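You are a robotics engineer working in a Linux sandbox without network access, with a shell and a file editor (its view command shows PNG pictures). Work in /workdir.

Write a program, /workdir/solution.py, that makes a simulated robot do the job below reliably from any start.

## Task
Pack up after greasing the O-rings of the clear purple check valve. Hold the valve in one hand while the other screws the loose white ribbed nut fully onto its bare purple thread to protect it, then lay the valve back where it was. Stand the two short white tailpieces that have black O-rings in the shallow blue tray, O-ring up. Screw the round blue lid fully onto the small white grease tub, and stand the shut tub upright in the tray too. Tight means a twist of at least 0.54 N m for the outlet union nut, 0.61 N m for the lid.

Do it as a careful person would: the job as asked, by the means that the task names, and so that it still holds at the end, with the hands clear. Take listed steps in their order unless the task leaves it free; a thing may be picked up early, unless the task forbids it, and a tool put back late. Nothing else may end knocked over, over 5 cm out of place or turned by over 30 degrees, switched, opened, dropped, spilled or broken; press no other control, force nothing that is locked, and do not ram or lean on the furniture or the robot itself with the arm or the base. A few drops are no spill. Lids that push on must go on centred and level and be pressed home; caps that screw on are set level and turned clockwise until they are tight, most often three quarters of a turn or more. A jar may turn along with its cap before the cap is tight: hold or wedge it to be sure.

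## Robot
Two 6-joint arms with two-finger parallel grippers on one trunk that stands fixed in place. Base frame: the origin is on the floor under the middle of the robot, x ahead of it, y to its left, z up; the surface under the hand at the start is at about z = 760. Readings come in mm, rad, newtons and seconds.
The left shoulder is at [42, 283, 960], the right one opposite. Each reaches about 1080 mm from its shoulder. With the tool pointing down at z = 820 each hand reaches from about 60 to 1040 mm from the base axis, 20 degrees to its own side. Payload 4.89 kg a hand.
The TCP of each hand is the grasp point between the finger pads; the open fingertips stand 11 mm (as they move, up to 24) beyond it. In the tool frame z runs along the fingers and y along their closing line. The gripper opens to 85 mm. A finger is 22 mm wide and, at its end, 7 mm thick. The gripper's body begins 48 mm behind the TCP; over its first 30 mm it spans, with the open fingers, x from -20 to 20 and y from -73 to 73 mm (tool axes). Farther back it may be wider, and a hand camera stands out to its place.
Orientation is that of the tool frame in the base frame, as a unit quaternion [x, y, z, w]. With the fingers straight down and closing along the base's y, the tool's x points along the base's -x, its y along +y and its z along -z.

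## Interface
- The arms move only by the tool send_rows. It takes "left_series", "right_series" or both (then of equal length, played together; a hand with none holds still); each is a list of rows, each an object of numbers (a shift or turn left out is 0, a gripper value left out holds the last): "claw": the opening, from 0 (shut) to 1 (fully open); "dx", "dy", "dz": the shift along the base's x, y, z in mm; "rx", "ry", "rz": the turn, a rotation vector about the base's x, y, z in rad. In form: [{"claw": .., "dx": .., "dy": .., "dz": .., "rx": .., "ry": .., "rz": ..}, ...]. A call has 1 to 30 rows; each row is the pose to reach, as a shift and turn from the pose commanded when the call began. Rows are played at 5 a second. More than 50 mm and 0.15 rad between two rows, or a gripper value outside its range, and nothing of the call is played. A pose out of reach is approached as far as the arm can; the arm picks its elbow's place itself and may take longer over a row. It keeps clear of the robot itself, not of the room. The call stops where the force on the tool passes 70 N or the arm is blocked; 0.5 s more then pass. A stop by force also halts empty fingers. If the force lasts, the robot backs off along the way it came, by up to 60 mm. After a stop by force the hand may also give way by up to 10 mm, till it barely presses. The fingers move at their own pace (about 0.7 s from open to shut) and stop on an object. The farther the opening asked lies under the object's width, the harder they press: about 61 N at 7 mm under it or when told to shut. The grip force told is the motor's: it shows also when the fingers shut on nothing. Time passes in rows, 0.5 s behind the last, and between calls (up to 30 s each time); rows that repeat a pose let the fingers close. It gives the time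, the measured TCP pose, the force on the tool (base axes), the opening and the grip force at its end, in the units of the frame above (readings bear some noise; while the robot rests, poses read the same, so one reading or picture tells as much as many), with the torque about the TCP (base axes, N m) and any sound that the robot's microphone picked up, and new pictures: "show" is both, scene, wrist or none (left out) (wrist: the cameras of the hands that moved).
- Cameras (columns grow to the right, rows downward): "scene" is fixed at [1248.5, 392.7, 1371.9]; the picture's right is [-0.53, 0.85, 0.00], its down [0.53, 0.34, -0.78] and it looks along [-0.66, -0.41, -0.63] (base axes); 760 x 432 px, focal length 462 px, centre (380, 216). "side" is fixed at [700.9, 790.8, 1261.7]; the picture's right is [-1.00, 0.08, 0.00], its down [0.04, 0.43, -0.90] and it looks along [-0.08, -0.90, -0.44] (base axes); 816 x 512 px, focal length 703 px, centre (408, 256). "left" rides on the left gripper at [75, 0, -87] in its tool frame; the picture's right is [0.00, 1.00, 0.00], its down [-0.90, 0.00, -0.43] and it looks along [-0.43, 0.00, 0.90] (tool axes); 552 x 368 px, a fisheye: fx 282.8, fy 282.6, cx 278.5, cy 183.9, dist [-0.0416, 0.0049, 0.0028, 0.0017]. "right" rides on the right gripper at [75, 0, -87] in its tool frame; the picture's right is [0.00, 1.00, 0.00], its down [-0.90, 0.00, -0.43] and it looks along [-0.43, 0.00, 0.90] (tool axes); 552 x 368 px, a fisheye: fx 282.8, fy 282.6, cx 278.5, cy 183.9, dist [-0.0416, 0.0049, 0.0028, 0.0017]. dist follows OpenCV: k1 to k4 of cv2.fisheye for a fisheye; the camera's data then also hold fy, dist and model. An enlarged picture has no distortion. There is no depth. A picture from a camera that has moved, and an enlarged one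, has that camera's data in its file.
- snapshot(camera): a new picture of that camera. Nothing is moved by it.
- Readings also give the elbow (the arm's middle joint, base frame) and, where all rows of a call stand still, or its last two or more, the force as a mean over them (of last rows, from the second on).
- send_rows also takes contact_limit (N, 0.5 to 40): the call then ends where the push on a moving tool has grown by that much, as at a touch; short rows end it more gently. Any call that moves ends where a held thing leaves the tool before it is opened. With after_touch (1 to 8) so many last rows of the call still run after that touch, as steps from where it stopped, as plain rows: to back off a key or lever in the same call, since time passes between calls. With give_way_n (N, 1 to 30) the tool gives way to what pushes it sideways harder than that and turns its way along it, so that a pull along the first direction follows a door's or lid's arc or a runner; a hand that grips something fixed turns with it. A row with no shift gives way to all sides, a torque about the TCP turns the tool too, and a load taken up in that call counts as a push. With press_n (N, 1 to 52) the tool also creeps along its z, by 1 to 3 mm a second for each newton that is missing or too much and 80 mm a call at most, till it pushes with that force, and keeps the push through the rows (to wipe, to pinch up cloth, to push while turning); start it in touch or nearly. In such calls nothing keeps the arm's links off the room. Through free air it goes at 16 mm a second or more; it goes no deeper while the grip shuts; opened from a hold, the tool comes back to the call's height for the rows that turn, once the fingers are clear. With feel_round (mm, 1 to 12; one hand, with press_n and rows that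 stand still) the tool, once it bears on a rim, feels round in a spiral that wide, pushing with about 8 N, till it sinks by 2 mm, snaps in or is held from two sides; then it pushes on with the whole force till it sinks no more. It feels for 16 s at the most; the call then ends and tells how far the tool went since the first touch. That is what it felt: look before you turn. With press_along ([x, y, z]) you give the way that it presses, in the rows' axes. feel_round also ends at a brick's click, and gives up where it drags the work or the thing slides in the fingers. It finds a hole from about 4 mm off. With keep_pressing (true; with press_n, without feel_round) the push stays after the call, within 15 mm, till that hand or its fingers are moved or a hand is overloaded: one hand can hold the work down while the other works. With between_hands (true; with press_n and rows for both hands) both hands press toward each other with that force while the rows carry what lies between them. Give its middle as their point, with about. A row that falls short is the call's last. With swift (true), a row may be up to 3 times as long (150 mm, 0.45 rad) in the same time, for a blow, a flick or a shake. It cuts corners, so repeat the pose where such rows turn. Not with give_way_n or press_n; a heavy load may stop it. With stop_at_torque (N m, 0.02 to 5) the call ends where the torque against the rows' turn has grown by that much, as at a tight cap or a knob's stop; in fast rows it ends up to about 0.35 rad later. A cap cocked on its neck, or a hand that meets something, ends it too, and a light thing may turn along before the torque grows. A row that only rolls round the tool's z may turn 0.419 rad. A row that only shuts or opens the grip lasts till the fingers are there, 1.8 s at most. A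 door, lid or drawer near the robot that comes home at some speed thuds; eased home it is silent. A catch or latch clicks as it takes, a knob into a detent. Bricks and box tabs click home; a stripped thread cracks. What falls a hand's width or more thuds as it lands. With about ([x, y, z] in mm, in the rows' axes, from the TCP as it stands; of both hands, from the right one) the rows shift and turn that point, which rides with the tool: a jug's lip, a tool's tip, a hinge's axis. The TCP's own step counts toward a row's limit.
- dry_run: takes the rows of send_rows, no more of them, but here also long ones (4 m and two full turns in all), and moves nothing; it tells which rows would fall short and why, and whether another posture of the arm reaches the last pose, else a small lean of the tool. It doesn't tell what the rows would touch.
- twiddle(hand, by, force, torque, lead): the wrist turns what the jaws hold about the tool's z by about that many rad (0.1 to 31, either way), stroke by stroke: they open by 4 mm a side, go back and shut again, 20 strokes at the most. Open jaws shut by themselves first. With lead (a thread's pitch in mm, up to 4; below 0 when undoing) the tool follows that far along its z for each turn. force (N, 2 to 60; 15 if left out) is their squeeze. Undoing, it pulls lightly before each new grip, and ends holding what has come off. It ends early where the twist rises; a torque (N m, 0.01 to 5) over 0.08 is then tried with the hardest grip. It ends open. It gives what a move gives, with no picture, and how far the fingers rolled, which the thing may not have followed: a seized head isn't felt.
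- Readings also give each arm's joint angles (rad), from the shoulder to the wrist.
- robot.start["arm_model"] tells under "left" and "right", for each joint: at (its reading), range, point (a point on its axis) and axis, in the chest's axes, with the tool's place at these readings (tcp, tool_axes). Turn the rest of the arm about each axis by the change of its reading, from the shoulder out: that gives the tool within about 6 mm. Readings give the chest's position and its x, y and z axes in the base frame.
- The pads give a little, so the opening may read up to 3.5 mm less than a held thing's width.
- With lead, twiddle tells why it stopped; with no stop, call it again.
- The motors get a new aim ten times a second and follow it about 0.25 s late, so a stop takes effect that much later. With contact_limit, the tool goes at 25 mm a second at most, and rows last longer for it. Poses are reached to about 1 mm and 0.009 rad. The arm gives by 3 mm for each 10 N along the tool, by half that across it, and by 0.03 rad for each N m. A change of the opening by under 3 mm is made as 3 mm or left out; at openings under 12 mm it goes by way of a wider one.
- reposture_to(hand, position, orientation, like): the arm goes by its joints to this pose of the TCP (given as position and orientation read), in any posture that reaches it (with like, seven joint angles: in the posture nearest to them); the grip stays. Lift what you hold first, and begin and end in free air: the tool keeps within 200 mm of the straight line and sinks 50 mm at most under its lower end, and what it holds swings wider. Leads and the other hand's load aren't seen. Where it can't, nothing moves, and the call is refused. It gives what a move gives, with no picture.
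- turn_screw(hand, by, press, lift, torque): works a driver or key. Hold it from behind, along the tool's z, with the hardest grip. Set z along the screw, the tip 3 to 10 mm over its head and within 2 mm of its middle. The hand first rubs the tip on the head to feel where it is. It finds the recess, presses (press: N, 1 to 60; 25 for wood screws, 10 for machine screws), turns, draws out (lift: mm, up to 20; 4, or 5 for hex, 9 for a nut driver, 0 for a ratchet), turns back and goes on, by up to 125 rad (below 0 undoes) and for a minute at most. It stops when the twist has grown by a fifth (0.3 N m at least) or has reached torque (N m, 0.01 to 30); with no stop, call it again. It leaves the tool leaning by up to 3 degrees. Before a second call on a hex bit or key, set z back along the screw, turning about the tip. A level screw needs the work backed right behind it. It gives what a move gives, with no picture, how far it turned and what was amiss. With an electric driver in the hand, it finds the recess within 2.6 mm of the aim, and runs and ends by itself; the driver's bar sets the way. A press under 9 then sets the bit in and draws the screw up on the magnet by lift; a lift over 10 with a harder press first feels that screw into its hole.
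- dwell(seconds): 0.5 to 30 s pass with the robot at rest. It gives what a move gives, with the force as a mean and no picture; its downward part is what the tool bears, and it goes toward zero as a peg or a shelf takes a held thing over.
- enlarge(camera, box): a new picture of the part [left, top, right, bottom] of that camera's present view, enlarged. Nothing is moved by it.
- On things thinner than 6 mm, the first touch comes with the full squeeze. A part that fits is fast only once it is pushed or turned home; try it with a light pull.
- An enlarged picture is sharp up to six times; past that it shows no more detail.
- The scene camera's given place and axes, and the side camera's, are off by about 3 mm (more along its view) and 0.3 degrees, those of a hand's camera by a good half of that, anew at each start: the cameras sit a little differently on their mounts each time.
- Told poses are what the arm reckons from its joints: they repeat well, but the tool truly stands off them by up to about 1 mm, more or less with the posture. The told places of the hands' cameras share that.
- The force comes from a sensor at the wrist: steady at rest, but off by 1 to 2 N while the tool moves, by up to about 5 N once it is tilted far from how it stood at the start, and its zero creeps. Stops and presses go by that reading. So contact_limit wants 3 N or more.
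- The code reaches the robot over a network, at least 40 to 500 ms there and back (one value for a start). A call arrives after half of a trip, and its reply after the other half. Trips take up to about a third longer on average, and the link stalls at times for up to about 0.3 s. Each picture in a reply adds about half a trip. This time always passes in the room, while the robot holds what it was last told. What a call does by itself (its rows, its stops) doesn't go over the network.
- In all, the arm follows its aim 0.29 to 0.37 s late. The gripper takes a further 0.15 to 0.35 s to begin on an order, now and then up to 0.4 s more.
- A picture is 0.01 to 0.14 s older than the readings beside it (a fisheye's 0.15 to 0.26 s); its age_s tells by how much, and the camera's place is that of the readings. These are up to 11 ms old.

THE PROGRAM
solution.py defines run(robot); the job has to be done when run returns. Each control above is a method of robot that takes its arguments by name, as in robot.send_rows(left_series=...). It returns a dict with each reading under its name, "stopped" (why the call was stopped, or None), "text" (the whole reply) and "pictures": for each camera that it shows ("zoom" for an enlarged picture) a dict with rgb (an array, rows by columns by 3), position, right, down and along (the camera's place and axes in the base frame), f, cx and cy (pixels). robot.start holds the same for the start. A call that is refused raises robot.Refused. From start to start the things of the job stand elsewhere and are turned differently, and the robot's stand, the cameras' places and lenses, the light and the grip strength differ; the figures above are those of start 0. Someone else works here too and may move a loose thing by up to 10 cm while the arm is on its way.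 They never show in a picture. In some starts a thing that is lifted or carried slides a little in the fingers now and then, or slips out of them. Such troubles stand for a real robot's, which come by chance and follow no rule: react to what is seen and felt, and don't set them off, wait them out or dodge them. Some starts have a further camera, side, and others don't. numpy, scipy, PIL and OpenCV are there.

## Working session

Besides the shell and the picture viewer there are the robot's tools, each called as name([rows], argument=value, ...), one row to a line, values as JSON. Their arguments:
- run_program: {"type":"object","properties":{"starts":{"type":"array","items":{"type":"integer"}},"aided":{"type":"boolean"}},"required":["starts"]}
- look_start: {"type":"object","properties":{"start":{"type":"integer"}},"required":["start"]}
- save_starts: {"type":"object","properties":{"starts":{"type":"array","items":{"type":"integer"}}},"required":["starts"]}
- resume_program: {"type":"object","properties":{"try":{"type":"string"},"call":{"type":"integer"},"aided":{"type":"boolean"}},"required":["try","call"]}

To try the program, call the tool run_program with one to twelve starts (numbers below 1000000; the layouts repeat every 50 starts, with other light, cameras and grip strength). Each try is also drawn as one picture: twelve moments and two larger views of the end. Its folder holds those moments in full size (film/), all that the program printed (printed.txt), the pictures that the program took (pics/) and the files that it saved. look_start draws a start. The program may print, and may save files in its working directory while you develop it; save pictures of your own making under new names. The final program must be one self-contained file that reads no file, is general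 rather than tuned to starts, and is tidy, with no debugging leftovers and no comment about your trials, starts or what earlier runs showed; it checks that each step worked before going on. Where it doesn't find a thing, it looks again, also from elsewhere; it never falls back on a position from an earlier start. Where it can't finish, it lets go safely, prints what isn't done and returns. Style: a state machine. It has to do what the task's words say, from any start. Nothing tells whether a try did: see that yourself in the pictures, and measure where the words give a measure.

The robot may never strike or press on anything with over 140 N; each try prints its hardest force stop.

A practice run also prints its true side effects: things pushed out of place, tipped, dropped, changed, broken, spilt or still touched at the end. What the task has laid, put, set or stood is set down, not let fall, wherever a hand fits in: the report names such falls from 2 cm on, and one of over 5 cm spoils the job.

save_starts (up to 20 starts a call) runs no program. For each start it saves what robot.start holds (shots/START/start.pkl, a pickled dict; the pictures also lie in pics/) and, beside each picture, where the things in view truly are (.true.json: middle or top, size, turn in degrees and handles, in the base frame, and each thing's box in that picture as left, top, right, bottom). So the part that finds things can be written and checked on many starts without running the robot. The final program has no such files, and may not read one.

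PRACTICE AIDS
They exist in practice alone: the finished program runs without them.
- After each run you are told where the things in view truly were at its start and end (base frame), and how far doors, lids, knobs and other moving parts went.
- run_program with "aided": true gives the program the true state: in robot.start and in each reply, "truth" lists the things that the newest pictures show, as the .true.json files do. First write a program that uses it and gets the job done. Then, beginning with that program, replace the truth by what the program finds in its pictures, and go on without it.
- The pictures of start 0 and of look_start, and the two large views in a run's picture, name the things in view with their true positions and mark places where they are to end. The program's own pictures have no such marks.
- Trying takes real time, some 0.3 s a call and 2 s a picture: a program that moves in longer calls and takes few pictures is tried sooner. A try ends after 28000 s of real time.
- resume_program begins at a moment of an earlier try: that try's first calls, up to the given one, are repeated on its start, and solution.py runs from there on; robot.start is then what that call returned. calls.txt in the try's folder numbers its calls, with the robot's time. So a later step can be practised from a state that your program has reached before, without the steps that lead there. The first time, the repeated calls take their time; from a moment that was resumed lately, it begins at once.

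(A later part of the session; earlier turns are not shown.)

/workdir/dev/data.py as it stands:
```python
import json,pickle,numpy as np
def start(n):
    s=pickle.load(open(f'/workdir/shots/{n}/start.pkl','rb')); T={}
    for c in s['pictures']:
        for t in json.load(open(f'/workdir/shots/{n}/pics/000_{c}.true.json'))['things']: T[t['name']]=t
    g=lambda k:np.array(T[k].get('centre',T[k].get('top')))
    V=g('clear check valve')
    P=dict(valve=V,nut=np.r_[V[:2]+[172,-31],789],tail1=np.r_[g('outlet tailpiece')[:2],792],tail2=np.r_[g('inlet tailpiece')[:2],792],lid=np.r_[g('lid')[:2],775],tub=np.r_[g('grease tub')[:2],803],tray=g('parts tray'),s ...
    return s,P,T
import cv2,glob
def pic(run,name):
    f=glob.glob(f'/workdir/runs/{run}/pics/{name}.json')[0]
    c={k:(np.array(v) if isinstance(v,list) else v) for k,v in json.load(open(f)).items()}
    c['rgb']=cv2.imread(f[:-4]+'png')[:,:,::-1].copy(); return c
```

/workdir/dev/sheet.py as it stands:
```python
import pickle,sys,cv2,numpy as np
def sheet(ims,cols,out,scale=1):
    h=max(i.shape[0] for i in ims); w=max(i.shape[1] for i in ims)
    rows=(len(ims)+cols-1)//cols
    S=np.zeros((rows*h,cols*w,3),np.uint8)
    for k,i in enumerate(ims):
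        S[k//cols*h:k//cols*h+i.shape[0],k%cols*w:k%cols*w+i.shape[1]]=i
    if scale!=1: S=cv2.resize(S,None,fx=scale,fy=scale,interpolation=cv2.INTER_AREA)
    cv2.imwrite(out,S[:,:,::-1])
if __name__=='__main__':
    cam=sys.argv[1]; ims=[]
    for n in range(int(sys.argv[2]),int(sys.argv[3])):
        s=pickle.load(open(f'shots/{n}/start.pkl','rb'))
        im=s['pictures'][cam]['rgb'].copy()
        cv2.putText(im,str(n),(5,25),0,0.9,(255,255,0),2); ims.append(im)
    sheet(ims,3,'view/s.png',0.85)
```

```bash
cd /workdir; cat src/e_room.py src/f_bench.py
```

```text
# ---------------------------------------------------------------- things and the room between them

# width: between the fingers. radius, height: the room it takes. pinch: where the pads take it,
# above its foot. tips: how far above its foot the fingertips stay. sight: the radius that a close
# look takes in. support: how much of its outline has to show. held: its outline in the fingers.
Part = namedtuple("Part", "width radius height pinch tips sight support held")

PARTS = {
    "valve": Part(60.5, 31.0, 61.0, 30.5, 12.0, 105.0, 0.4, None),
    "capped valve": Part(60.5, 31.0, 61.0, 30.5, 12.0, 105.0, 0.4, None),
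    "nut": Part(61.5, 31.5, 29.0, 14.5, 3.5, 55.0, 0.7, "held nut"),
    "tailpiece": Part(49.4, 25.0, 32.0, 29.0, 17.0, 55.0, 0.7, "tailpiece"),
    "lid": Part(54.0, 27.0, 15.0, 8.0, 2.0, 55.0, 0.6, "lid"),
    "open tub": Part(48.6, 32.0, 43.0, 37.0, 30.0, 55.0, 0.6, "open tub"),
    "tub": Part(54.0, 32.0, 46.5, 39.5, 31.5, 55.0, 0.45, "tub"),
    "tray": Part(120.0, 0.0, 20.0, 0.0, 0.0, 130.0, 0.35, None),
}
TRAY_INSIDE = np.array([82.0, 57.0])    # half length and half width
TRAY_FLOOR = 4.0
VALVE_PINCH = 10.0                      # along its axis, from the middle of its body
HOLD_HEIGHT = 230.0                     # a level hand's wrist hangs clear of the bench at this height
STAND_OFF = 110.0                       # how far back a level hand waits
ALL_ROUND = np.radians(np.arange(-180, 180, 15))
TILTS = np.radians([0, 6, 12, 18, 24, 29, 34, 39, 45])

# neck, cap: the outlines of the bare neck and of the cap on it. end: how far the neck's end is
# from its part's origin. start: how far the cap drops over the neck before the thread takes.
# run: how far it then turns, at least. seat: how far down the neck it ends. tight: the twist asked.
Thread = namedtuple("Thread", "neck cap end start run seat tight")

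NUT_THREAD = Thread("valve end", "held nut", 63.0, 5.5, 19.0, 16.0, 0.54)
LID_THREAD = Thread("open tub", "lid top", 43.0, 8.5, 3.5, 11.5, 0.61)
TORQUE_MARGIN = 0.28                            # how far over "tight" a cap is turned
LID_SEAT = LID_THREAD.end - LID_THREAD.seat     # heights above the tub's foot
TUB_WAIST = 12.0


class Thing:
    """A thing of the job, and where it is."""

    def __init__(self, name, kind):
        self.name, self.kind = name, kind
        self.pose = None        # unknown till it has been spotted
        self.home = None        # where it was first picked up
        self.lost_at = None     # where it was last, if it has gone from there
        self.fitted = False     # a cap that has gone onto its neck is no longer a thing of its own

    @property
    def part(self):
        return PARTS[self.kind]

    @property
    def upset(self):
        """Whether a thing that should stand is leaning, on its side or upside down."""
        return bool(self.pose) and self.kind not in VALVES and self.pose.z[2] < 0.975

    @property
    def middle(self):
        return self.pose.place(self.part.height / 2 * Z * (self.kind not in VALVES))

    def lose(self, place):
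        self.pose, self.lost_at = None, place

    def posts(self):
        """Upright cylinders (x, y, radius, top) that cover the thing."""
        part, pose = self.part, self.pose
        if self.kind in VALVES:
            return valve_posts(pose)
        if self.kind == "tray":
            u, v = TRAY_INSIDE + 1.5
            rim = [(a, b, 0) for a in np.linspace(-u, u, 29) for b in (-v, v)]
            rim += [(a, b, 0) for a in (-u, u) for b in np.linspace(-v, v, 21)]
            return [(*point[:2], 2.0, TABLE + part.height) for point in pose.place(rim)]
        if self.upset:
            return [(*self.middle[:2], part.radius + 5, self.middle[2] + part.radius)]
        return [(*pose.at[:2], part.radius, pose.at[2] + part.height)]


def valve_posts(pose):
    return [(*pose.place(s * Z)[:2], 33.0, TABLE + 62.0) for s in np.linspace(-58, 58, 7)]


def find_clutter(views):
    """Posts for whatever coloured or dark stands on the bench: the space that no view sees through."""
    plain = []
    for view in views:
        odd = ((view.layers["colour"] > 0.3) | (view.layers["light"] < -0.9)).astype(np.uint8)
        view.layers["odd"] = cv2.morphologyEx(odd, cv2.MORPH_CLOSE, np.ones((9, 9), np.uint8)).astype(np.float32)
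    heights = np.arange(15.0, 170.0, 10.0)
    for height in heights:
        points = grid(BENCH, 6.0, height)
        odd = np.array([view.sample("odd", view.project(points)) for view in views])
        plain.append(np.any(odd < 0.3, axis=0) | (np.sum(odd >= 0.3, axis=0) < len(views) - 2))
    solid = ~np.array(plain)
    tops = np.max(solid * heights[:, None, None], axis=0)
    keep = solid[:7].any(axis=0) & (solid.sum(axis=0) > 1)
    return np.c_[points[keep][:, :2], np.full(keep.sum(), 6.0), TABLE + tops[keep] + 12.0]


def clearance(balls, posts):
    """The smallest gap between balls (x, y, z, radius) that come down from above and the posts."""
    beside = np.linalg.norm(balls[:, None, :2] - posts[None, :, :2], axis=2) - posts[:, 2]
    above = balls[:, 2, None] - posts[:, 3]
    gaps = np.where(above > 0, np.hypot(np.maximum(beside, 0), above), beside) - balls[:, 3, None]
    return float(np.min(gaps, initial=100.0))


def hand_balls(hand, pose, joints, opening):
    """Balls that outline the fingers, the gripper with its camera, and the wrist."""
    tip, half = tip_length(opening), opening / 2
    quarter = [(11, half, tip_length(opening - 10), 0), (11, half + 7, tip, 0), (0, half + 7, tip, 0),
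               (6, half + 10, tip - 22, 6), (6, half + 17, tip - 45, 9), (8, half + 19, -60, 12), (8, 22, -60, 12)]
    balls = [(i * x, j * y, z, r) for x, y, z, r in quarter for i in (-1, 1) for j in (-1, 1)]
    balls = np.array(balls + [(0, 0, -110, 42), (0, 0, -170, 42), (78, 0, -92, 24), (-48, 0, -105, 32)], float)
    balls[:, :3] = pose.place(balls[:, :3])
    points = hand.arm.forward(joints)[1]
    wrist = [points[5], points[4], points[3], (points[3] + points[4]) / 2, (2 * points[3] + points[2]) / 3]
    return np.vstack([balls, np.c_[wrist, np.full(5, 58.0)]])


def pinch_pose(part, foot, axes):
    """The tool's pose with these axes on a part that stands at the pose foot."""
    tilt = angle(axes[:, 2], -foot.z)
    room = part.pinch - part.tips
    depth = max(4.5, (room - 11.0 * np.sin(tilt)) / np.cos(tilt))
    aside = np.clip(11.0 - (room - depth * np.cos(tilt)) / (np.sin(tilt) + 1e-6), 0.0, 7.0) * (depth == 4.5)
    back = tip_length(part.width) - depth
    return Pose(foot.place(part.pinch * Z) + axes @ [aside * np.sign(axes[:, 0] @ foot.z), 0.0, -back], axes)


def raised(pose, height):
    """The tool's pose drawn back along its fingers, at a slope of 45 degrees or more, to that height."""
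    back = -pose.z if pose.z[2] < -0.7 else Z
    return pose.shifted(back / back[2] * max(0.0, height - pose.at[2]))


def carried(pose, before, after):
    """The pose moved along with a thing that went from before to after."""
    return pose.turned(swing(before.z, after.z), before.at).shifted(after.at - before.at)


def best_pose(hand, poses, opening, posts):
    """Of the poses that the hand can come down to, the freest and handiest, as (cost, pose)."""
    best = np.inf, None
    for pose in poses:
        joints, approach = hand.arm.solve(pose), raised(pose.shifted(45.0 * Z), TABLE + 170)
        if joints is None or abs(joints[5]) > ROLL_LIMIT or hand.arm.solve(approach) is None:
            continue
        near = posts[np.linalg.norm(posts[:, :2] - pose.at[:2], axis=1) < 420]
        balls = hand_balls(hand, pose, joints, opening)
        gap = min(clearance(balls, near), np.min((balls[:, 2] - balls[:, 3])[balls[:, 3] > 10]) - TABLE)
        cost = (max(0.0, 16 - gap) + 5 * max(0.0, 2 - gap) + 12 * max(0.0, 0.55 - joints[2])
                + 0.5 * abs(joints[5] - hand.joints[5]))
        if cost < best[0]:
            best = cost, pose
    return best


def pinch_poses(hand, part, foot, tilt):
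    """Tool poses on a standing part: from any side for an upright tool, facing outward for a leaning one."""
    yaws = bearing(foot.at - hand.base) + (ALL_ROUND if tilt < 0.05 else np.radians(np.arange(-75, 76, 12.5)))
    return [pinch_pose(part, foot, aim(yaw, tilt, tilt > 0)) for yaw in yaws]


def tilt_needed(hand, points):
    """About how far the tool has to lean outward to reach down to the points."""
    reaches = np.hypot(800 + 100 * np.cos(TILTS) + 242 * np.sin(TILTS), 133)
    distance = np.linalg.norm(points[..., :2] - hand.base[:2], axis=-1)
    return np.interp(distance, np.r_[reaches, reaches[-1] + 100], np.r_[TILTS, 4.0])


def plan_slots(tray, jobs, posts):
    """Places in the tray for the jobs (part, hand), in their order.

    They keep off the walls, off each other and off the posts, leave room for the fingers,
    and need as little lean of the tool as may be.
    """
    random = np.random.default_rng(0)
    margins = np.array([[part.radius - (3.5 if part is PARTS["tailpiece"] else 0)] for part, _ in jobs])
    room = TRAY_INSIDE - margins
    places = random.uniform(-1, 1, (6000, len(jobs), 2)) * room
    for spread in (12.0, 6.0, 3.0, 1.5, 0.0):
        spots = tray.place(np.pad(places, ((0, 0), (0, 0), (0, 1))))[..., :2]
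        gaps = list(np.min(room - np.abs(places), axis=2).T + 2.0)
        cost = np.zeros(len(places))
        others = [(post[:2], post[2]) for post in posts]
        for k, (part, hand) in enumerate(jobs):
            spot = spots[:, k]
            tilt = tilt_needed(hand, spot)
            cost += 9 * tilt + 80 * np.maximum(0, tilt - 0.62)
            gaps += [np.linalg.norm(spot - at, axis=1) - part.radius - radius for at, radius in others]
            if others:
                across = bearing(tray.at - hand.base) + np.radians([60, 75, 105, 120])
                fingers = [(part.width / 2 + 7) * heading(yaw)[:2] for yaw in across]
                beside = [[np.linalg.norm(spot + side * finger - at, axis=1) - radius - 8
                           for at, radius in others for side in (-1, 1)] for finger in fingers]
                gaps.append(np.min(beside, axis=1).max(axis=0))
            others.append((spot, part.radius))
        cost += np.sum(np.exp(np.minimum((9.0 - np.array(gaps)) / 2.5, 20)), axis=0)
        order = np.argsort(cost)
        places = np.repeat(places[order[:60]], 50, axis=0)
        places = np.clip(places + random.normal(0, 1, places.shape) * spread, -room, room)
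    return [level(spot, TRAY_FLOOR) for spot in spots[order[0]]]


def on_table(points, margin=0.0):
    return points[..., 0] - np.abs(points[..., 1]) > TABLE_CORNER + np.sqrt(2) * margin


def free_spots(wish, posts):
    """Places on the table round the wish, those first that are near it and far from the posts."""
    points = grid(around(wish, 130.0), 10.0, 0.0).reshape(-1, 3)
    points = points[on_table(points, 90.0)]
    gaps = np.min(np.linalg.norm(points[:, None, :2] - posts[:, :2], axis=2) - posts[:, 2], axis=1, initial=100.0)
    return points[np.argsort(0.35 * np.linalg.norm(points[:, :2] - wish[:2], axis=1) - gaps)]

# ---------------------------------------------------------------- finding and moving things

def poll(views, kind):
    """Places on the bench where the views see this kind of thing, as (votes, pose)."""
    hits = [(score, view.pixels_per_mm(pose.at), pose) for view in views for score, pose in spot(view, kind, BENCH)]
    places = []
    for _, _, pose in hits:
        near = [hit for hit in hits if apart(hit[2].at, pose.at) < 30]
        places.append((sum(hit[0] for hit in near), max(near, key=lambda hit: hit[0] * hit[1] ** 2)[2]))
    return places


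class Bench:
    """What is known about the bench, and the ways to look at, take and put down its things."""

    def __init__(self, robot):
        self.link = Link(robot)
        self.hands = Hand(self.link, "left"), Hand(self.link, "right")
        self.cameras = [name for name in ("scene", "side") if name in robot.start["pictures"]]
        self.valve, self.nut, self.tray = Thing("valve", "valve"), Thing("nut", "nut"), Thing("tray", "tray")
        self.tailpieces = Thing("first tailpiece", "tailpiece"), Thing("second tailpiece", "tailpiece")
        self.lid, self.tub = Thing("lid", "lid"), Thing("tub", "open tub")
        self.clutter = np.zeros((0, 4))
        self.blocked = []       # posts where a load did not come to rest

    @property
    def things(self):
        """The things of the job that are neither in a hand nor fitted to another."""
        things = self.valve, self.nut, *self.tailpieces, self.lid, self.tub, self.tray
        return [thing for thing in things if not thing.fitted and all(hand.load is not thing for hand in self.hands)]

    def other(self, hand):
        return self.hands[hand is self.hands[0]]

    def carrying(self):
        """A hand that has a load, if any; that with the valve comes last."""
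        loaded = [hand for hand in self.hands if hand.load]
        return min(loaded, key=lambda hand: hand.load is self.valve, default=None)

    def nearest_hand(self, point):
        """Of the empty hands, the one whose shoulder is nearest."""
        return min(self.hands, key=lambda hand: (bool(hand.load), apart(hand.base, point)))

    def posts(self, without=()):
        """All that stands on the bench."""
        posts = [post for thing in self.things if thing.pose and thing not in without for post in thing.posts()]
        return np.vstack([self.clutter, *posts])

    def in_tray(self, point):
        return bool(self.tray.pose and np.all(np.abs(self.tray.pose.inverse().place(point)[:2]) < TRAY_INSIDE - 12))

    def stowed(self, thing):
        """Whether it stands in the tray."""
        return (thing in self.things and thing is not self.tray and bool(thing.pose)
                and not thing.upset and self.in_tray(thing.pose.at))

    def floor(self, point):
        return level(point, TRAY_FLOOR if self.in_tray(point) else 0.0)

    def occupied(self, point, thing):
        """Whether another thing is known to be there."""
        others = [other for other in self.things if other.pose and other not in (thing, self.tray)]
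        posts = [post for other in others for post in other.posts()]
        return thing is not self.tray and any(apart(point, post) < post[2] + 5 for post in posts)

    # ---- looking

    def tour(self, attempt):
        """Views of the whole bench, from other places at each attempt."""
        sway = 45.0 * min(attempt, 1) * heading(2.4 * attempt)
        for hand in self.hands:
            self.park(hand)
        views = [View(self.link.picture(name)) for name in self.cameras]
        for hand in self.hands:
            for x, y, yaw in ((420.0, 90.0, 0.0), (720.0, 170.0, -0.3)):
                self.travel(hand, hand.reachable(Pose(level([x, hand.side * y], 270.0) + sway, aim(hand.side * yaw))))
                views.append(hand.look())
            self.park(hand)
        return views

    def survey(self, views):
        """Find the things in the views, and what else stands in the way.

        What was measured before is kept if it is still there. Lost things are left to a closer search.
        """
        known = {thing: thing.pose for thing in self.things
                 if thing.lost_at is None and not thing.upset and not self.stowed(thing)}
        places = [(*place, kind) for kind in sorted({thing.kind for thing in known}) for place in poll(views, kind)]
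        for thing in known:
            thing.pose = None
        for votes, pose, kind in sorted(places, key=lambda place: -place[0]):
            shifts = {thing: apart(last.at, pose.at) if last else 150.0
                      for thing, last in known.items() if thing.kind == kind and not thing.pose}
            thing = min(shifts, key=shifts.get, default=None)
            if thing and votes > 0.9 and not self.occupied(pose.at, thing):
                thing.pose = known[thing] if shifts[thing] < 20 else pose
        for thing, last in known.items():
            if last and not thing.pose:
                thing.lose(last.at)
        self.clutter = find_clutter(views)
        self.forget_clutter()

    def forget_clutter(self):
        """Drop the clutter that is only a thing of the job."""
        clutter = self.clutter
        posts = np.vstack([post for thing in self.things if thing.pose for post in thing.posts()] + [np.zeros(4)])
        beside = np.min(np.linalg.norm(clutter[:, None, :2] - posts[:, :2], axis=2) - posts[:, 2], axis=1)
        self.clutter = clutter[(beside > 18) & ~np.array([self.in_tray(post[:3]) for post in clutter], bool)]

    def guesses(self, hand, thing):
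        """Where the thing was last seen, and then where it may have been moved to."""
        last = thing.pose
        yield last
        area = around(last.at, 130 + thing.part.sight)
        for name in (hand.name, *self.cameras):
            view = hand.look() if name == hand.name else View(self.link.picture(name))
            yield from (pose for _, pose in spot(view, thing.kind, area)[:3] if not self.occupied(pose.at, thing))

    def locate(self, hand, thing):
        """Measure the thing with the hand's camera; returns how far it is from where it was thought to be."""
        last = thing.pose
        for guess in self.guesses(hand, thing):
            if thing is self.valve:
                way = guess.z if thing.kind == "valve" else guess.z * np.sign(guess.z @ thing.home.z)
                guess = standing(level(guess.at, thing.part.pinch), heading(bearing(way)))
            elif thing is not self.tray:
                guess = standing(self.floor(guess.at))
            view = hand.look(guess.at + thing.part.pinch / 2 * Z, thing.part.sight)
            pose, support, _ = measure(view, thing.kind, guess)
            if support > thing.part.support:
                if thing not in (self.valve, self.tray):
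                    hand.camera_error = hand.camera_error + 0.7 * (pose.at[2] - guess.at[2]) * Z @ hand.pose.axes
                thing.pose = pose.shifted(Z * (guess.at[2] - pose.at[2]))
                return apart(last.at, pose.at) + 60 * angle(last.z, pose.z)
        thing.lose(last.at)
        raise Mishap(f"the {thing.name} is not where it was")

    def locate_tray(self, hand):
        """Measure the tray; what stands in it has gone along if it was moved. Returns its change of pose."""
        last, goods = self.tray.pose, [thing for thing in self.things if self.stowed(thing)]
        moved = self.locate(hand, self.tray)
        if self.tray.pose.axes[:, 0] @ last.axes[:, 0] < 0:
            self.tray.pose = self.tray.pose.turned(rot(np.pi * Z), self.tray.pose.at)
        change = self.tray.pose * last.inverse()
        for thing in goods if moved > 15 else ():
            thing.pose = standing(change.place(thing.pose.at))
        return change

    # ---- moving

    def safe_height(self, hand, target):
        """How high the TCP has to be on the way to the target."""
        start, posts = hand.pose.at, self.posts()
        way = (target.at - start)[:2]
        shares = np.clip((posts[:, :2] - start[:2]) @ way / (way @ way + 1e-9), 0, 1)
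        near = np.linalg.norm(start[:2] + shares[:, None] * way - posts[:, :2], axis=1) < posts[:, 2] + 100
        hang = max(24.0, hand.load.part.pinch + 15 if hand.load else 0.0)
        return np.max(posts[near, 3], initial=TABLE + 20) + hang + 20

    def travel(self, hand, target, **options):
        """Draw back to a safe height if need be, cross over, and come down to the target."""
        height = self.safe_height(hand, target)
        ends = [hand.reachable(raised(pose, height)) for pose in (hand.pose, target) if pose.at[2] < height - 3]
        hand.move(*ends, target, **options)

    def park(self, hand):
        home = Pose(np.array([470.0, hand.side * 330.0, TABLE + 280.0]), aim(0.0))
        if np.linalg.norm(hand.pose.at - home.at) > 10:
            self.travel(hand, home, opening=None if hand.load else FULL_OPENING, settle=0)

    def look_down(self, hand, point, distance, yaw=0.0):
        """Aim the hand's camera at the point, from as nearly above it as the arm reaches.

        yaw: the side that the camera stands on, 0 for the robot's.
        """
        outward = bearing(point - hand.base)
        for tilt in TILTS:
            axes = rot(Z * outward) @ rot(-Y * tilt) @ aim(yaw)
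            pose = Pose(point - distance * axes[:, 2], axes)
            if hand.arm.solve(pose.shifted(20 * heading(outward))) is not None:
                return self.travel(hand, pose, opening=None if hand.load else FULL_OPENING, settle=2)
        raise Mishap(f"the {hand.name} hand cannot look at {point.round()}")

    def obstacles(self, hand, without=()):
        """The things on the bench, and the other arm with its load."""
        other = self.other(hand)
        balls = hand_balls(other, other.pose, other.joints, other.opening)
        arm = np.c_[balls[:, :2], balls[:, 3] + 25, balls[:, 2] + balls[:, 3] + 60]
        return np.vstack([self.posts(without), arm])

    def grasps(self, hand, thing, tilt):
        """Tool poses that take the thing, leaning by the tilt."""
        if thing is not self.valve:
            return pinch_poses(hand, thing.part, thing.pose, tilt)
        return [pinch_pose(thing.part, standing(level(thing.pose.place(VALVE_PINCH * Z))), aim(bearing(thing.pose.z)))]

    def plan_grasp(self, hand, thing, tilt):
        """The best pose to take the thing from, as (cost, pose)."""
        return best_pose(hand, self.grasps(hand, thing, tilt), thing.part.width + 16, self.obstacles(hand, [thing]))

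    def take(self, hand, thing, tilt=0.0):
        """Look at the thing from above and again from close by, and pick it up."""
        part = thing.part
        rise = (part.height - part.tips + 14) * Z
        if not self.other(hand).load:
            self.park(self.other(hand))
        for _ in range(5):
            target, planned_for = self.plan_grasp(hand, thing, tilt)[1], thing.pose
            if target is None:
                raise Mishap(f"the {hand.name} hand cannot reach the {thing.name}")
            self.travel(hand, raised(target.shifted(rise), TABLE + 125), opening=part.width + 16, settle=2)
            if self.locate(hand, thing) > 8:
                continue
            hand.move(carried(target, planned_for, thing.pose).shifted(rise), settle=2)
            if self.locate(hand, thing) > 4:
                continue
            target = carried(target, planned_for, thing.pose)
            if not hand.feel(target) and hand.grasp(thing, part.width):
                thing.home = thing.home or thing.pose
                hand.move(hand.pose.shifted(rise), settle=0)
                return
            hand.fingers(part.width + 16)
            hand.move(hand.pose.shifted(rise), settle=0)
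        raise Mishap(f"the {thing.name} could not be picked up")

    def plan_put(self, hand, foot):
        """The best tool pose that stands the load on that spot."""
        upright = Pose(foot, swing(hand.held.z, Z) @ hand.held.axes)
        return self.best_put(hand, [upright.turned(rot(Z * yaw), foot) for yaw in np.radians(np.arange(0, 360, 10))])

    def best_put(self, hand, places):
        """The best tool pose that has the load at one of these poses."""
        poses = [place * hand.grip.inverse() for place in places]
        target = best_pose(hand, poses, hand.opening + 11, self.obstacles(hand))[1]
        if target is None:
            raise Mishap(f"the {hand.name} hand cannot reach the place for the {hand.load.name}")
        return target

    def set_down(self, hand, target):
        """Lower the load till it rests, let go of it and draw back."""
        thing = hand.load
        self.travel(hand, target.shifted(55 * Z), settle=0)
        touched = hand.feel(target.shifted(5 * Z), limit=4.0) or hand.feel(target.shifted(-22 * Z), 1.5, limit=4.0)
        if not touched or hand.pose.at[2] > target.at[2] + (22 if thing is self.valve else 13):
            self.blocked.append((*target.at[:2], 30.0, TABLE))
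            hand.move(target.shifted(55 * Z))
            raise Mishap(f"the {thing.name} did not come to rest where it should")
        hand.let_go()
        hand.move(hand.pose.shifted((thing.part.height - thing.part.tips + 14) * Z), settle=0)
        hand.move(hand.reachable(raised(hand.pose, TABLE + 125)), settle=2)

    def free_spot(self, hand, wish):
        """A free spot of the table near the wish, where the hand is handy."""
        reach = np.clip(apart(wish, hand.base), 560.0, 720.0)
        kept_free = valve_posts(self.valve.home) if self.valve.home else []
        posts = np.vstack([self.obstacles(hand), *self.blocked, *kept_free])
        return free_spots(hand.base + reach * heading(bearing(wish - hand.base)), posts)[0]

    def put_aside(self, hand):
        """Stand the load on the table, and see that it stands."""
        thing, foot = hand.load, self.free_spot(hand, hand.pose.at)
        self.travel(hand, self.plan_put(hand, foot).shifted(55 * Z), settle=2)
        hand.check_grip()
        self.set_down(hand, self.plan_put(hand, foot))
        self.locate(hand, thing)

    def abandon(self, hand):
        """Lower the load however it sits in the fingers, and let go. The valve goes to its old place."""
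        if hand.load is self.valve:
            low = Pose(level(self.valve.home.at, 12.0), aim(bearing(self.valve.home.z)))
        else:
            low = Pose(self.free_spot(hand, np.array([600.0, 0.0, TABLE])) + 12.0 * Z, aim(0.0))
        self.travel(hand, low.shifted(130 * Z))
        hand.feel(low, 3.0)
        hand.let_go()
        hand.move(hand.pose.shifted(70 * Z))

    def bring_near(self, hand, thing):
        """Move a thing that is hard to get at, or in the way, to a free spot."""
        self.take(hand, thing, min(TILTS, key=lambda tilt: self.plan_grasp(hand, thing, tilt)[0] + 5 * tilt))
        self.put_aside(hand)
        self.park(hand)

    def holding_pose(self, holder, hand, wish):
        """A level pose for the holder, near the wish, that both arms reach and that clears the bench."""
        posts = self.posts()
        for spot in free_spots(wish, posts):
            pose = Pose(level(spot, HOLD_HEIGHT), aim(-0.6 * holder.side, np.pi / 2))
            joints = [holder.arm.solve(pose.shifted(-back * pose.z)) for back in (0.0, STAND_OFF + 15)]
            above = hand.arm.solve(Pose(pose.at + [60.0, 60.0 * holder.side, 135.0], aim(0.0)))
            reached = all(solution is not None for solution in (*joints, above))
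            if reached and clearance(hand_balls(holder, pose, joints[0], 60.0), posts) > 10:
                return pose
        raise Mishap("there is no room for the two hands to work together")
```

```bash
cd /workdir; cat src/h_job.py
```

```text
# ---------------------------------------------------------------- screwing

class Joint:
    """A cap in one hand, and the neck that it goes on."""

    def __init__(self, bench, hand, cap, body, thread, turned=0.0):
        self.bench, self.hand, self.cap, self.body, self.thread = bench, hand, cap, body, thread
        self.holder = bench.other(hand)
        self.idle_torque = hand.twist_felt
        self.turned = turned

    @property
    def neck(self):
        pose = self.holder.held if self.holder.load is self.body else self.body.pose
        return pose.shifted(self.thread.end * pose.z)

    @property
    def depth(self):
        return float((self.neck.at - self.hand.held.at) @ self.neck.z)

    def sight(self, roll):
        """Measure the neck with the camera straight above it."""
        hand, holder = self.hand, self.holder
        for _ in range(3):
            neck = self.neck
            pose = hand.with_roll(Pose(neck.at + 70 * Z, aim(0.0)), roll)
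            pose = pose.shifted(-pose.axes[:, 0] * hand.mount.at[0])
            self.bench.travel(hand, raised(pose, self.bench.safe_height(hand, pose)), settle=3)
            holder.check_load()
            if holder.load is self.body:
                found = measure_held(hand.look(neck.at, 55), self.thread.neck, holder.held, holder.pose.axes)
                if found.support < 0.55:
                    raise Mishap(f"the {self.body.name} sits badly in the {holder.name} hand")
                holder.grip = holder.pose.inverse() * found.pose
            else:
                self.bench.locate(hand, self.body)
            if apart(neck.at, self.neck.at) < 9:
                return self.neck.at
        raise Mishap(f"the {self.body.name} does not stay put")

    def find_neck(self):
        """Two looks from opposite sides cancel the camera's error, and tell it."""
        first, second = self.sight(np.pi - ROLL_LIMIT), self.sight(-ROLL_LIMIT)
        error = (second - first) / 2 * [1, 1, 0]
        if np.linalg.norm(error) < 4:
            self.hand.camera_error = self.hand.camera_error + error @ self.hand.pose.axes
            if self.holder.load is self.body:
                self.holder.grip = self.holder.grip.shifted(-error @ self.holder.pose.axes)
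            else:
                self.body.pose = self.body.pose.shifted(-error)

    def coaxial(self, depth):
        """The tool's pose that has the cap level on the neck's axis, that far down it."""
        neck, held = self.neck, self.hand.held
        return Pose(neck.at - depth * neck.z, swing(held.z, neck.z) @ held.axes) * self.hand.grip.inverse()

    @property
    def on_thread(self):
        return self.thread.start / 2 < self.depth < self.thread.start + 5

    def set_cap(self):
        """Lower the cap over the neck till it rests on the thread."""
        hand, thread = self.hand, self.thread
        for _ in range(4):
            self.find_neck()
            hand.check_grip()
            hand.move(self.coaxial(-30.0), settle=0)
            hand.align(self.coaxial(-8.0), 0.4)
            self.idle_torque = hand.torque()
            hand.feel(self.coaxial(thread.start + 9), 1.5, limit=4.0)
            if not self.on_thread:
                hand.check_grip(thread.cap)
                if abs(self.depth) < thread.start / 2:
                    hand.send([{}] * 3, press_n=10.0, feel_round=4.0)
            if self.on_thread:
                self.cap.fitted = True
                return
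            hand.move(hand.pose.shifted(35 * Z))
        raise Mishap(f"the {self.cap.name} does not go onto the {self.body.name}")

    def cap_fell_on(self):
        """Whether the cap has slipped out of the fingers onto the neck."""
        hand, cap = self.hand, self.cap
        if cap.pose or cap.fitted or not self.body.pose or apart(cap.lost_at, self.neck.at) > 15:
            return False
        hand.move(hand.pose.shifted(15 * Z), opening=FULL_OPENING, settle=2)
        guess = self.neck.shifted(-self.thread.start * self.neck.z)
        cap.fitted = measure_held(hand.look(guess.at, 55), self.thread.cap, guess, hand.pose.axes).support > 0.6
        return cap.fitted

    def take_cap(self):
        """Measure the cap on the neck, and shut the open fingers on its middle."""
        hand, cap = self.hand, self.cap
        for _ in range(2):
            cap.pose = hand.find_between(cap, self.thread.cap, cap.pose)
            if angle(cap.pose.z, self.neck.z) < 0.05:
                cap.pose = standing(cap.pose.at, self.neck.z)
            hand.align(pinch_pose(cap.part, cap.pose, swing(hand.pose.z, -cap.pose.z) @ hand.pose.axes), 0.7)
            if hand.grasp(cap, cap.part.width):
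                return
            hand.fingers(cap.part.width + 16)
        raise Mishap(f"the {cap.name} was lost while turning it")

    def come_to_cap(self):
        """Take hold of a cap that is on the neck already."""
        hand, cap, neck = self.hand, self.cap, self.neck
        cap.pose = neck.shifted(-(self.thread.seat - 3) * neck.z)
        above = pinch_pose(cap.part, cap.pose, aim(0.0)).shifted((cap.part.height + 8) * Z)
        above = hand.with_roll(above, -2.0)
        hand.move(hand.reachable(Pose(np.r_[hand.pose.at[:2], above.at[2] + 20], hand.pose.axes)),
                  above.shifted(20 * Z), above, opening=cap.part.width + 20, settle=2)
        self.idle_torque = hand.twist_felt
        self.take_cap()

    def regrip(self):
        """Open, turn back, and take the cap again."""
        self.holder.check_load()
        self.hand.let_go(16.0)
        self.hand.roll_to(-ROLL_LIMIT)
        self.holder.check_load()
        self.take_cap()

    def turn(self, by, step, **options):
        """Turn the cap on, as far as one call and the wrist allow; tells whether it was stopped."""
        hand = self.hand
        if hand.roll > ROLL_LIMIT - 0.1 or np.hypot(*hand.reading("ft_force")[:2]) > 14:
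            self.regrip()
        begun = hand.roll
        stopped = hand.twist(min(by, ROLL_LIMIT - begun, 30 * step - 1e-3), step, hand.held, **options)
        self.turned += hand.roll - begun
        return stopped

    def run_down(self):
        """Turn the cap down till it meets something, slowly as it nears its seat."""
        limit = max(self.turned, self.thread.run) + 14
        for _ in range(50):
            left = self.thread.run - self.turned
            by, step = (left, 0.14) if left > 0.5 else (1.0, 0.033)
            if self.turn(by, step, press_n=6.0, stop_at_torque=0.25):
                return
            if self.turned > limit:
                break
        raise Mishap(f"the {self.cap.name} turns without getting tight")

    def tighten(self):
        """Add twist in small steps till it is well over what is asked; returns the twist reached."""
        torques = [0.0]
        while len(torques) < 30 and (len(torques) < 7 or max(torques) > 0.2):
            missing = self.thread.tight + TORQUE_MARGIN - torques[-1]
            if missing < 0:
                return torques[-1]
            self.turn(np.clip(0.07 * missing, 0.025, 0.05), 0.03)
            torques.append((self.hand.twist_felt + self.hand.torque()) / 2 - self.idle_torque)
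        return np.mean(torques[-5:])

    def screw_home(self):
        for _ in range(6):
            self.run_down()
            torque = self.tighten()
            if torque > self.thread.tight + 0.05:
                print(f"the {self.cap.name} is tight at {torque:.2f} N m")
                return
        raise Mishap(f"the {self.cap.name} does not get tight")

    def unscrew(self):
        """Turn a cap that has jammed back off the thread."""
        hand = self.hand
        hand.link.call("twiddle", hand=hand.name, by=-min(31.0, self.turned + 2.0), force=40.0, lead=-3.0)
        hand.fingers(0.0)
        self.turned = 0.0

    def leave_cap(self):
        """Open the fingers and lift them off the cap."""
        self.hand.let_go(16.0)
        self.hand.move(self.hand.pose.shifted(60 * Z), settle=0)

    def hand_over(self):
        """The holder lets go of the tub and draws back; the other hand keeps it by its lid."""
        hand, holder = self.hand, self.holder
        hand.check_grip(self.thread.cap)
        holder.let_go(20.0)
        hand.hold(self.body, hand.held.shifted(-LID_SEAT * hand.held.z))
        holder.move(holder.pose.shifted(-STAND_OFF * holder.pose.z), settle=0)
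        self.bench.park(holder)

    def part(self):
        """Take the hands apart without dropping anything."""
        hand, holder, cap = self.hand, self.holder, self.cap
        if holder.load is self.bench.tub:
            if not hand.load:
                hand.move(hand.pose.shifted(40 * Z), opening=FULL_OPENING)
                self.come_to_cap()
            self.hand_over()
        elif not (hand.load and cap.fitted):
            hand.move(hand.reachable(hand.pose.shifted(40 * Z)), settle=0)
        elif cap is self.bench.lid and hand.pose.at[2] > TABLE + 90:
            hand.hold(self.body, hand.held.shifted(-LID_SEAT * hand.held.z))
        elif cap is self.bench.lid or hand.feel(hand.pose.shifted(35 * Z), 2.0, limit=8.0):
            self.leave_cap()
        else:
            cap.fitted = False


# ---------------------------------------------------------------- the job

STATE_LIMIT = 120
MISHAP_LIMIT = 12
SURVEY_LIMIT = 4


class Job:
    """The state machine: each state is a method that returns the next state."""

    def __init__(self, robot):
        self.bench = Bench(robot)
        self.rescue = Rescue(self.bench)
        self.joint = None
        self.nut_tight = self.valve_back = self.lid_tight = False
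        self.nut_turned = 0.0

    def run(self):
        state, mishaps = self.survey, 0
        for _ in range(STATE_LIMIT):
            try:
                state = state()
            except Mishap as mishap:
                print(f"{state.__name__}: {mishap}")
                mishaps += 1
                state = self.recover if mishaps <= MISHAP_LIMIT else self.give_up
            if state is None:
                return
        self.give_up()

    def undone(self):
        bench = self.bench
        steps = {"screw the nut tight": self.nut_tight,
                 "lay the valve back": self.valve_back,
                 "stand both tailpieces in the tray": all(map(bench.stowed, bench.tailpieces)),
                 "screw the lid tight": self.lid_tight,
                 "stand the tub in the tray": self.lid_tight and bench.stowed(bench.tub)}
        return [step for step, done in steps.items() if not done]

    # ---- finding out what is to do

    def survey(self):
        bench, valve = self.bench, self.bench.valve
        valve.kind = "capped valve" if bench.nut.fitted else "valve"
        bench.tub.kind = "tub" if bench.lid.fitted else "open tub"
        for attempt in range(SURVEY_LIMIT):
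            self.rescue.survey(bench.tour(attempt))
            if self.valve_back and valve.pose:
                self.valve_back = apart(valve.pose.at, valve.home.at) < 40
            missing = [thing for thing in bench.things if not thing.pose and not (thing is valve and self.valve_back)]
            if not missing:
                return self.choose
        print("not found: " + ", ".join(thing.name for thing in missing))
        return self.give_up

    def choose(self):
        bench = self.bench
        if bench.carrying():
            return self.lay_valve if bench.carrying().load is bench.valve else self.put_down
        if any(thing.upset for thing in bench.things):
            return self.stand_up
        if not self.valve_back:
            return self.take_valve
        if not all(map(bench.stowed, bench.tailpieces)):
            return self.stow
        if not bench.lid.fitted:
            return self.take_lid
        if not self.lid_tight:
            return self.take_tub
        return self.inspect if bench.stowed(bench.tub) else self.stow

    # ---- the valve and its nut

    def take_valve(self):
        bench, (left, right) = self.bench, self.bench.hands
        if not bench.nut.fitted and bench.plan_grasp(right, bench.nut, 0.0)[0] > 25:
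            bench.bring_near(right, bench.nut)
        hand = left if bench.plan_grasp(left, bench.valve, 0.0)[1] else right
        bench.take(hand, bench.valve)
        if self.nut_tight or hand is right:
            return self.lay_valve
        hold = bench.holding_pose(left, right, np.array([590.0, -10.0, TABLE]))
        left.move(raised(left.pose, TABLE + 170), hold)
        self.joint = Joint(bench, right, bench.nut, bench.valve, NUT_THREAD, self.nut_turned * bench.nut.fitted)
        return self.retake_cap if bench.nut.fitted else self.take_nut

    def take_nut(self):
        bench, right = self.bench, self.joint.hand
        bench.take(right, bench.nut)
        neck = self.joint.neck.at
        beside = neck + 70 * Z + min(190.0, apart(neck, right.pose.at)) * heading(bearing(right.pose.at - neck))
        right.move(raised(right.pose, TABLE + 125), right.reachable(Pose(beside, right.pose.axes)), settle=0)
        self.joint.set_cap()
        return self.screw_nut

    def screw_nut(self):
        bench, joint = self.bench, self.joint
        joint.screw_home()
        joint.hand.check_grip()
        if joint.turned < NUT_THREAD.run - 4 and joint.depth < NUT_THREAD.seat - 3:
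            joint.unscrew()
            raise Mishap("the nut jammed before it was home")
        self.nut_tight, bench.valve.kind = True, "capped valve"
        joint.leave_cap()
        bench.park(joint.hand)
        self.joint = None
        return self.lay_valve

    def lay_valve(self):
        bench, hand, home = self.bench, self.bench.carrying(), self.bench.valve.home
        for thing in bench.things:
            if thing is not bench.tray and any(apart(thing.pose.at, post) < post[2] + thing.part.radius
                                               for post in valve_posts(home)):
                bench.park(hand)
                bench.bring_near(bench.other(hand), thing)
        target = Pose(home.at, aim(bearing(home.z)))
        target = target.shifted(-target.axes @ hand.grip.at)
        hand.move(hand.reachable(raised(hand.pose, TABLE + 170)), raised(target, TABLE + 170))
        bench.set_down(hand, target)
        bench.locate(hand, bench.valve)
        bench.park(hand)
        laid = bench.valve.pose
        self.valve_back = self.nut_tight and apart(laid.at, home.at) < 32 and angle(laid.z, home.z) < 0.35
        return self.choose

    # ---- the tray

    def carrier(self, thing):
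        """The hand that reaches both the thing and the tray best."""
        points = np.array([thing.pose.at, self.bench.tray.pose.at])
        return min(self.bench.hands, key=lambda hand: max(np.linalg.norm(points[:, :2] - hand.base[:2], axis=1)))

    def slot(self, hand, thing):
        """The thing's place in the tray, chosen so that what follows has room too."""
        bench = self.bench
        others = [other for other in (*bench.tailpieces, bench.tub) if other is not thing]
        jobs = [(thing.part, hand)] + [(other.part, self.carrier(other)) for other in others if not bench.stowed(other)]
        posts = [post for other in others if bench.stowed(other) for post in other.posts()]
        return plan_slots(bench.tray.pose, jobs, posts)[0]

    def stow(self):
        bench = self.bench
        thing = next(thing for thing in (*bench.tailpieces, bench.tub) if not bench.stowed(thing))
        hand = self.carrier(thing)
        bench.park(bench.other(hand))
        foot, posts = self.slot(hand, thing), bench.obstacles(hand, [thing])

        def cost(tilt):
            puts = pinch_poses(hand, thing.part, standing(foot), tilt)
            put_cost = best_pose(hand, puts, thing.part.width + 11, posts)[0]
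            return bench.plan_grasp(hand, thing, tilt)[0] + put_cost + 4 * tilt

        bench.take(hand, thing, min(TILTS, key=cost))
        for _ in range(3):
            bench.travel(hand, raised(bench.plan_put(hand, foot).shifted(55 * Z), TABLE + 150), settle=2)
            planned, foot = foot, bench.locate_tray(hand).place(foot)
            if apart(planned, foot) < 15:
                hand.move(bench.plan_put(hand, foot).shifted(55 * Z), settle=2)
                hand.check_grip()
                bench.set_down(hand, bench.plan_put(hand, foot))
                bench.locate(hand, thing)
                return self.choose
        raise Mishap("the tray does not stay put")

    # ---- the tub and its lid

    def take_lid(self):
        bench = self.bench
        tub, lid = bench.tub.pose.at, bench.lid.pose.at
        hand = min(bench.hands, key=lambda hand: max(apart(hand.base, tub) + 75, apart(hand.base, lid)))
        bench.take(hand, bench.lid)
        self.joint = Joint(bench, hand, bench.lid, bench.tub, LID_THREAD)
        self.joint.set_cap()
        return self.start_lid

    def start_lid(self):
        """Run the lid down on the table, till the tub turns along with it."""
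        bench, joint, hand = self.bench, self.joint, self.joint.hand
        bench.tub.kind = "tub"
        if np.linalg.norm(pinch_pose(bench.lid.part, hand.held, hand.pose.axes).at - hand.pose.at) > 3.5:
            joint.regrip()
        for _ in range(2):
            joint.turn(2.8, 0.14, press_n=20.0, stop_at_torque=0.4)
        hand.hold(bench.tub, hand.held.shifted(-LID_SEAT * hand.held.z))
        self.joint = None
        return self.hold_tub

    def take_tub(self):
        bench = self.bench
        bench.take(bench.nearest_hand(bench.tub.pose.at), bench.tub)
        return self.hold_tub

    def hold_tub(self):
        """Lift the tub by its lid, and take its body with the other hand."""
        bench, tub = self.bench, self.bench.tub
        hand = bench.carrying()
        holder = bench.other(hand)
        waist = bench.holding_pose(holder, hand, np.array([640.0, 0.0, TABLE]))
        foot = waist.at - TUB_WAIST * Z
        bench.travel(hand, hand.with_roll(Pose(foot + hand.grip.at[2] * Z, aim(0.0)), -2.0))
        holder.move(waist.shifted(-STAND_OFF * waist.z), waist.shifted(-65 * waist.z), opening=FULL_OPENING)
        hand.check_grip()
        hand.align(Pose(foot, swing(hand.held.z, Z) @ hand.held.axes) * hand.grip.inverse(), 1.0)
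        tub.pose, lid_pose = hand.held, hand.held.shifted(LID_SEAT * hand.held.z)
        if holder.feel(waist) or not holder.grasp(tub, 2 * tub.part.radius):
            if holder.opening < 30:
                bench.lid.fitted, tub.pose = False, None
                hand.hold(bench.lid, lid_pose)
            holder.fingers(FULL_OPENING)
            holder.move(waist.shifted(-STAND_OFF * waist.z))
            raise Mishap("the tub could not be held")
        hand.hold(bench.lid, lid_pose)
        self.joint = Joint(bench, hand, bench.lid, tub, LID_THREAD, LID_THREAD.run)
        return self.screw_lid

    def screw_lid(self):
        self.joint.screw_home()
        self.lid_tight = True
        self.joint.hand_over()
        self.joint = None
        return self.put_down

    # ---- ends

    def put_down(self):
        self.bench.put_aside(self.bench.carrying())
        return self.choose

    def retake_cap(self):
        self.joint.come_to_cap()
        return self.screw_nut if self.joint.cap is self.bench.nut else self.start_lid

    def stand_up(self):
        self.rescue.quarter_turn(next(thing for thing in self.bench.things if thing.upset))
        return self.choose

    def inspect(self):
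        """See that all three still stand in the tray."""
        bench = self.bench
        hand = bench.nearest_hand(bench.tray.pose.at)
        bench.park(bench.other(hand))
        bench.look_down(hand, bench.tray.middle, 150.0)
        bench.locate_tray(hand)
        for thing in (*bench.tailpieces, bench.tub):
            bench.locate(hand, thing)
        for hand in bench.hands:
            bench.park(hand)
        return self.choose if self.undone() else self.finish

    def finish(self):
        print("done: the valve is capped and back; the tailpieces and the shut tub stand in the tray")
        return None

    def recover(self):
        """Free the hands, whatever they were doing; a new survey then tells how things stand."""
        bench, joint = self.bench, self.joint
        for hand in bench.hands:
            hand.check_load()
        if joint:
            if joint.cap_fell_on():
                return self.retake_cap
            if joint.cap is bench.nut:
                self.nut_turned = joint.turned
            joint.part()
            self.joint = None
        for hand in bench.hands:
            if hand.pose.at[2] < TABLE + 150:
                hand.play(hand.line(hand.pose, hand.reachable(hand.pose.shifted(40 * Z)), 20.0))
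        return self.survey

    def give_up(self):
        """Lower what is held onto the table, draw the hands back and tell what is left to do."""
        bench, joint = self.bench, self.joint
        for hand in (joint.hand, joint.holder) if joint else bench.hands:
            try:
                if hand.load and hand.load.fitted and bench.other(hand).load:
                    joint.leave_cap()
                if hand.load:
                    bench.abandon(hand)
                bench.park(hand)
            except Mishap as mishap:
                print(f"give_up: {mishap}")
        print("not done: " + ("; ".join(self.undone()) or "the last check"))
        return None


def run(robot):
    Job(robot).run()
```

```bash
cd /workdir; cat dev/t_heldstat.py dev/t_heldshow.py; cat dev/lib.py | head -60; ls runs | tail -30
```

```text
from lib import *
names={'held nut':(['outlet union nut'],14.5),'lid':(['lid'],7.5),'lid top':(['lid'],7.5),'tailpiece':(['inlet tailpiece','outlet tailpiece'],16),'tub':(['grease tub'],21.5)}
rows={}
for d in sorted(sum((glob.glob('/workdir/runs/'+p) for p in sys.argv[1:]),[])):
    try: F=pickle.load(open(d+'/fits.pkl','rb'))
    except Exception: continue
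    for k,f in enumerate(F):
        if not f.get('held') or f['kind'] not in names: continue
        ns,h=names[f['kind']]; P=Pose(*f['pose']); c=P.place(h*Z)
        ts=[np.array(f['truth'][n]['centre']) for n in ns if n in f['truth']]
        if not ts: continue
        e=min((c-t for t in ts),key=np.linalg.norm)
        rows.setdefault(f['kind'],[]).append((np.linalg.norm(e),f['support'],d.split('/')[-1],k,e.round(1)))
for kind,r in rows.items():
    r.sort(key=lambda x:-x[0]); print(kind,len(r),'median err',np.median([x[0] for x in r]).round(1),'sup p5',np.percentile([x[1] for x in r],5).round(2))
    for x in [x for x in r if x[0]<30][:5]: print('   ',round(x[0],1),round(x[1],2),*x[2:])
from lib import *
def heldcase(run,k):
    f=pickle.load(open(f'/workdir/runs/{run}/fits.pkl','rb'))[k]
    P=[n for n in pics(run) if n.endswith('zoom')]
    J={n:json.load(open(f'/workdir/runs/{run}/pics/{n}.json')) for n in P}
    G=Pose(*f['guess']); tgt=G.place(14.5*Z)
    def sc(n):
        j=J[n]; d=unit(tgt-np.array(j['position']))
        return np.linalg.norm(np.array(j['position'])-f['eye'])+30*angle(d,np.array(j['along']))+0.02*abs(int(n[:3])-f['n'])
    n=min(P,key=sc); p=pic(run,n); v=View(p,p['position']-f['eye'])
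    h=min(('left','right'),key=lambda h:np.linalg.norm(np.array(f['r'][h+'_position'])-f['eye']))
    return f,v,Rotation.from_quat(f['r'][h+'_orientation']).as_matrix()
if __name__=='__main__':
    ims=[]
    for a in sys.argv[1:]:
        run,k=a.split('#'); f,v,ax=heldcase(run,int(k))
        T=standing(np.array(f['truth']['outlet union nut']['centre'])-14.5*Z)
        t=fit([v],'held nut',T,[1,1,1,0.008,0.02,0.008],ax,2.0)
        m=measure_held(v,'held nut',Pose(*f['guess']),ax)
        print(a,'guess-true',(f['guess'][0]-T.at).round(1),'near truth',round(t.support,2),(t.pose.at-T.at).round(1),'now',round(m.support,2),(m.pose.at-T.at).round(1))
        im=draw(v,'held nut',Pose(*f['pose'])); ims.append(cv2.resize(draw(v,'held nut',t.pose,(0,200,0),im),(480,480),interpolation=cv2.INTER_AREA))
    sheet(ims,2,'/workdir/view/a.png')
import sys,glob,pickle,json,time; sys.path.insert(0,'/workdir/dev')
from data import *
from sheet import sheet
exec(''.join(open(f).read() for f in sorted(glob.glob('/workdir/src/[a-z]_*.py'))))
def pics(run):
    return sorted(f.split('/')[-1][:-5] for f in glob.glob(f'/workdir/runs/{run}/pics/*.json') if 'true' not in f)
def draw(view,kind,pose,col=(255,0,0),im=None):
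    im=view.picture['rgb'].copy() if im is None else im
    eye=pose.inverse().place(view.eye)
    for e in OUTLINES[kind]:
        P=edge_points(e,eye)[0]
        if len(P):
            for u in view.project(pose.place(P)): cv2.circle(im,(int(round(u[0]*16)),int(round(u[1]*16))),20,col,-1,cv2.LINE_AA,4)
    return im
016_start1101
016_start1102
016_start1103
016_start1104
016_start1106
016_start1107
016_start1108
016_start1109
016_start37
016_start38
016_start39
017_start1104
017_start1503
017_start1554
017_start1605
017_start1656
017_start1707
017_start428
018_start3010
018_start3011
018_start3012
018_start3013
018_start3014
018_start3015
018_start3016
018_start3017
018_start3018
018_start3019
018_start3020
018_start3021
```

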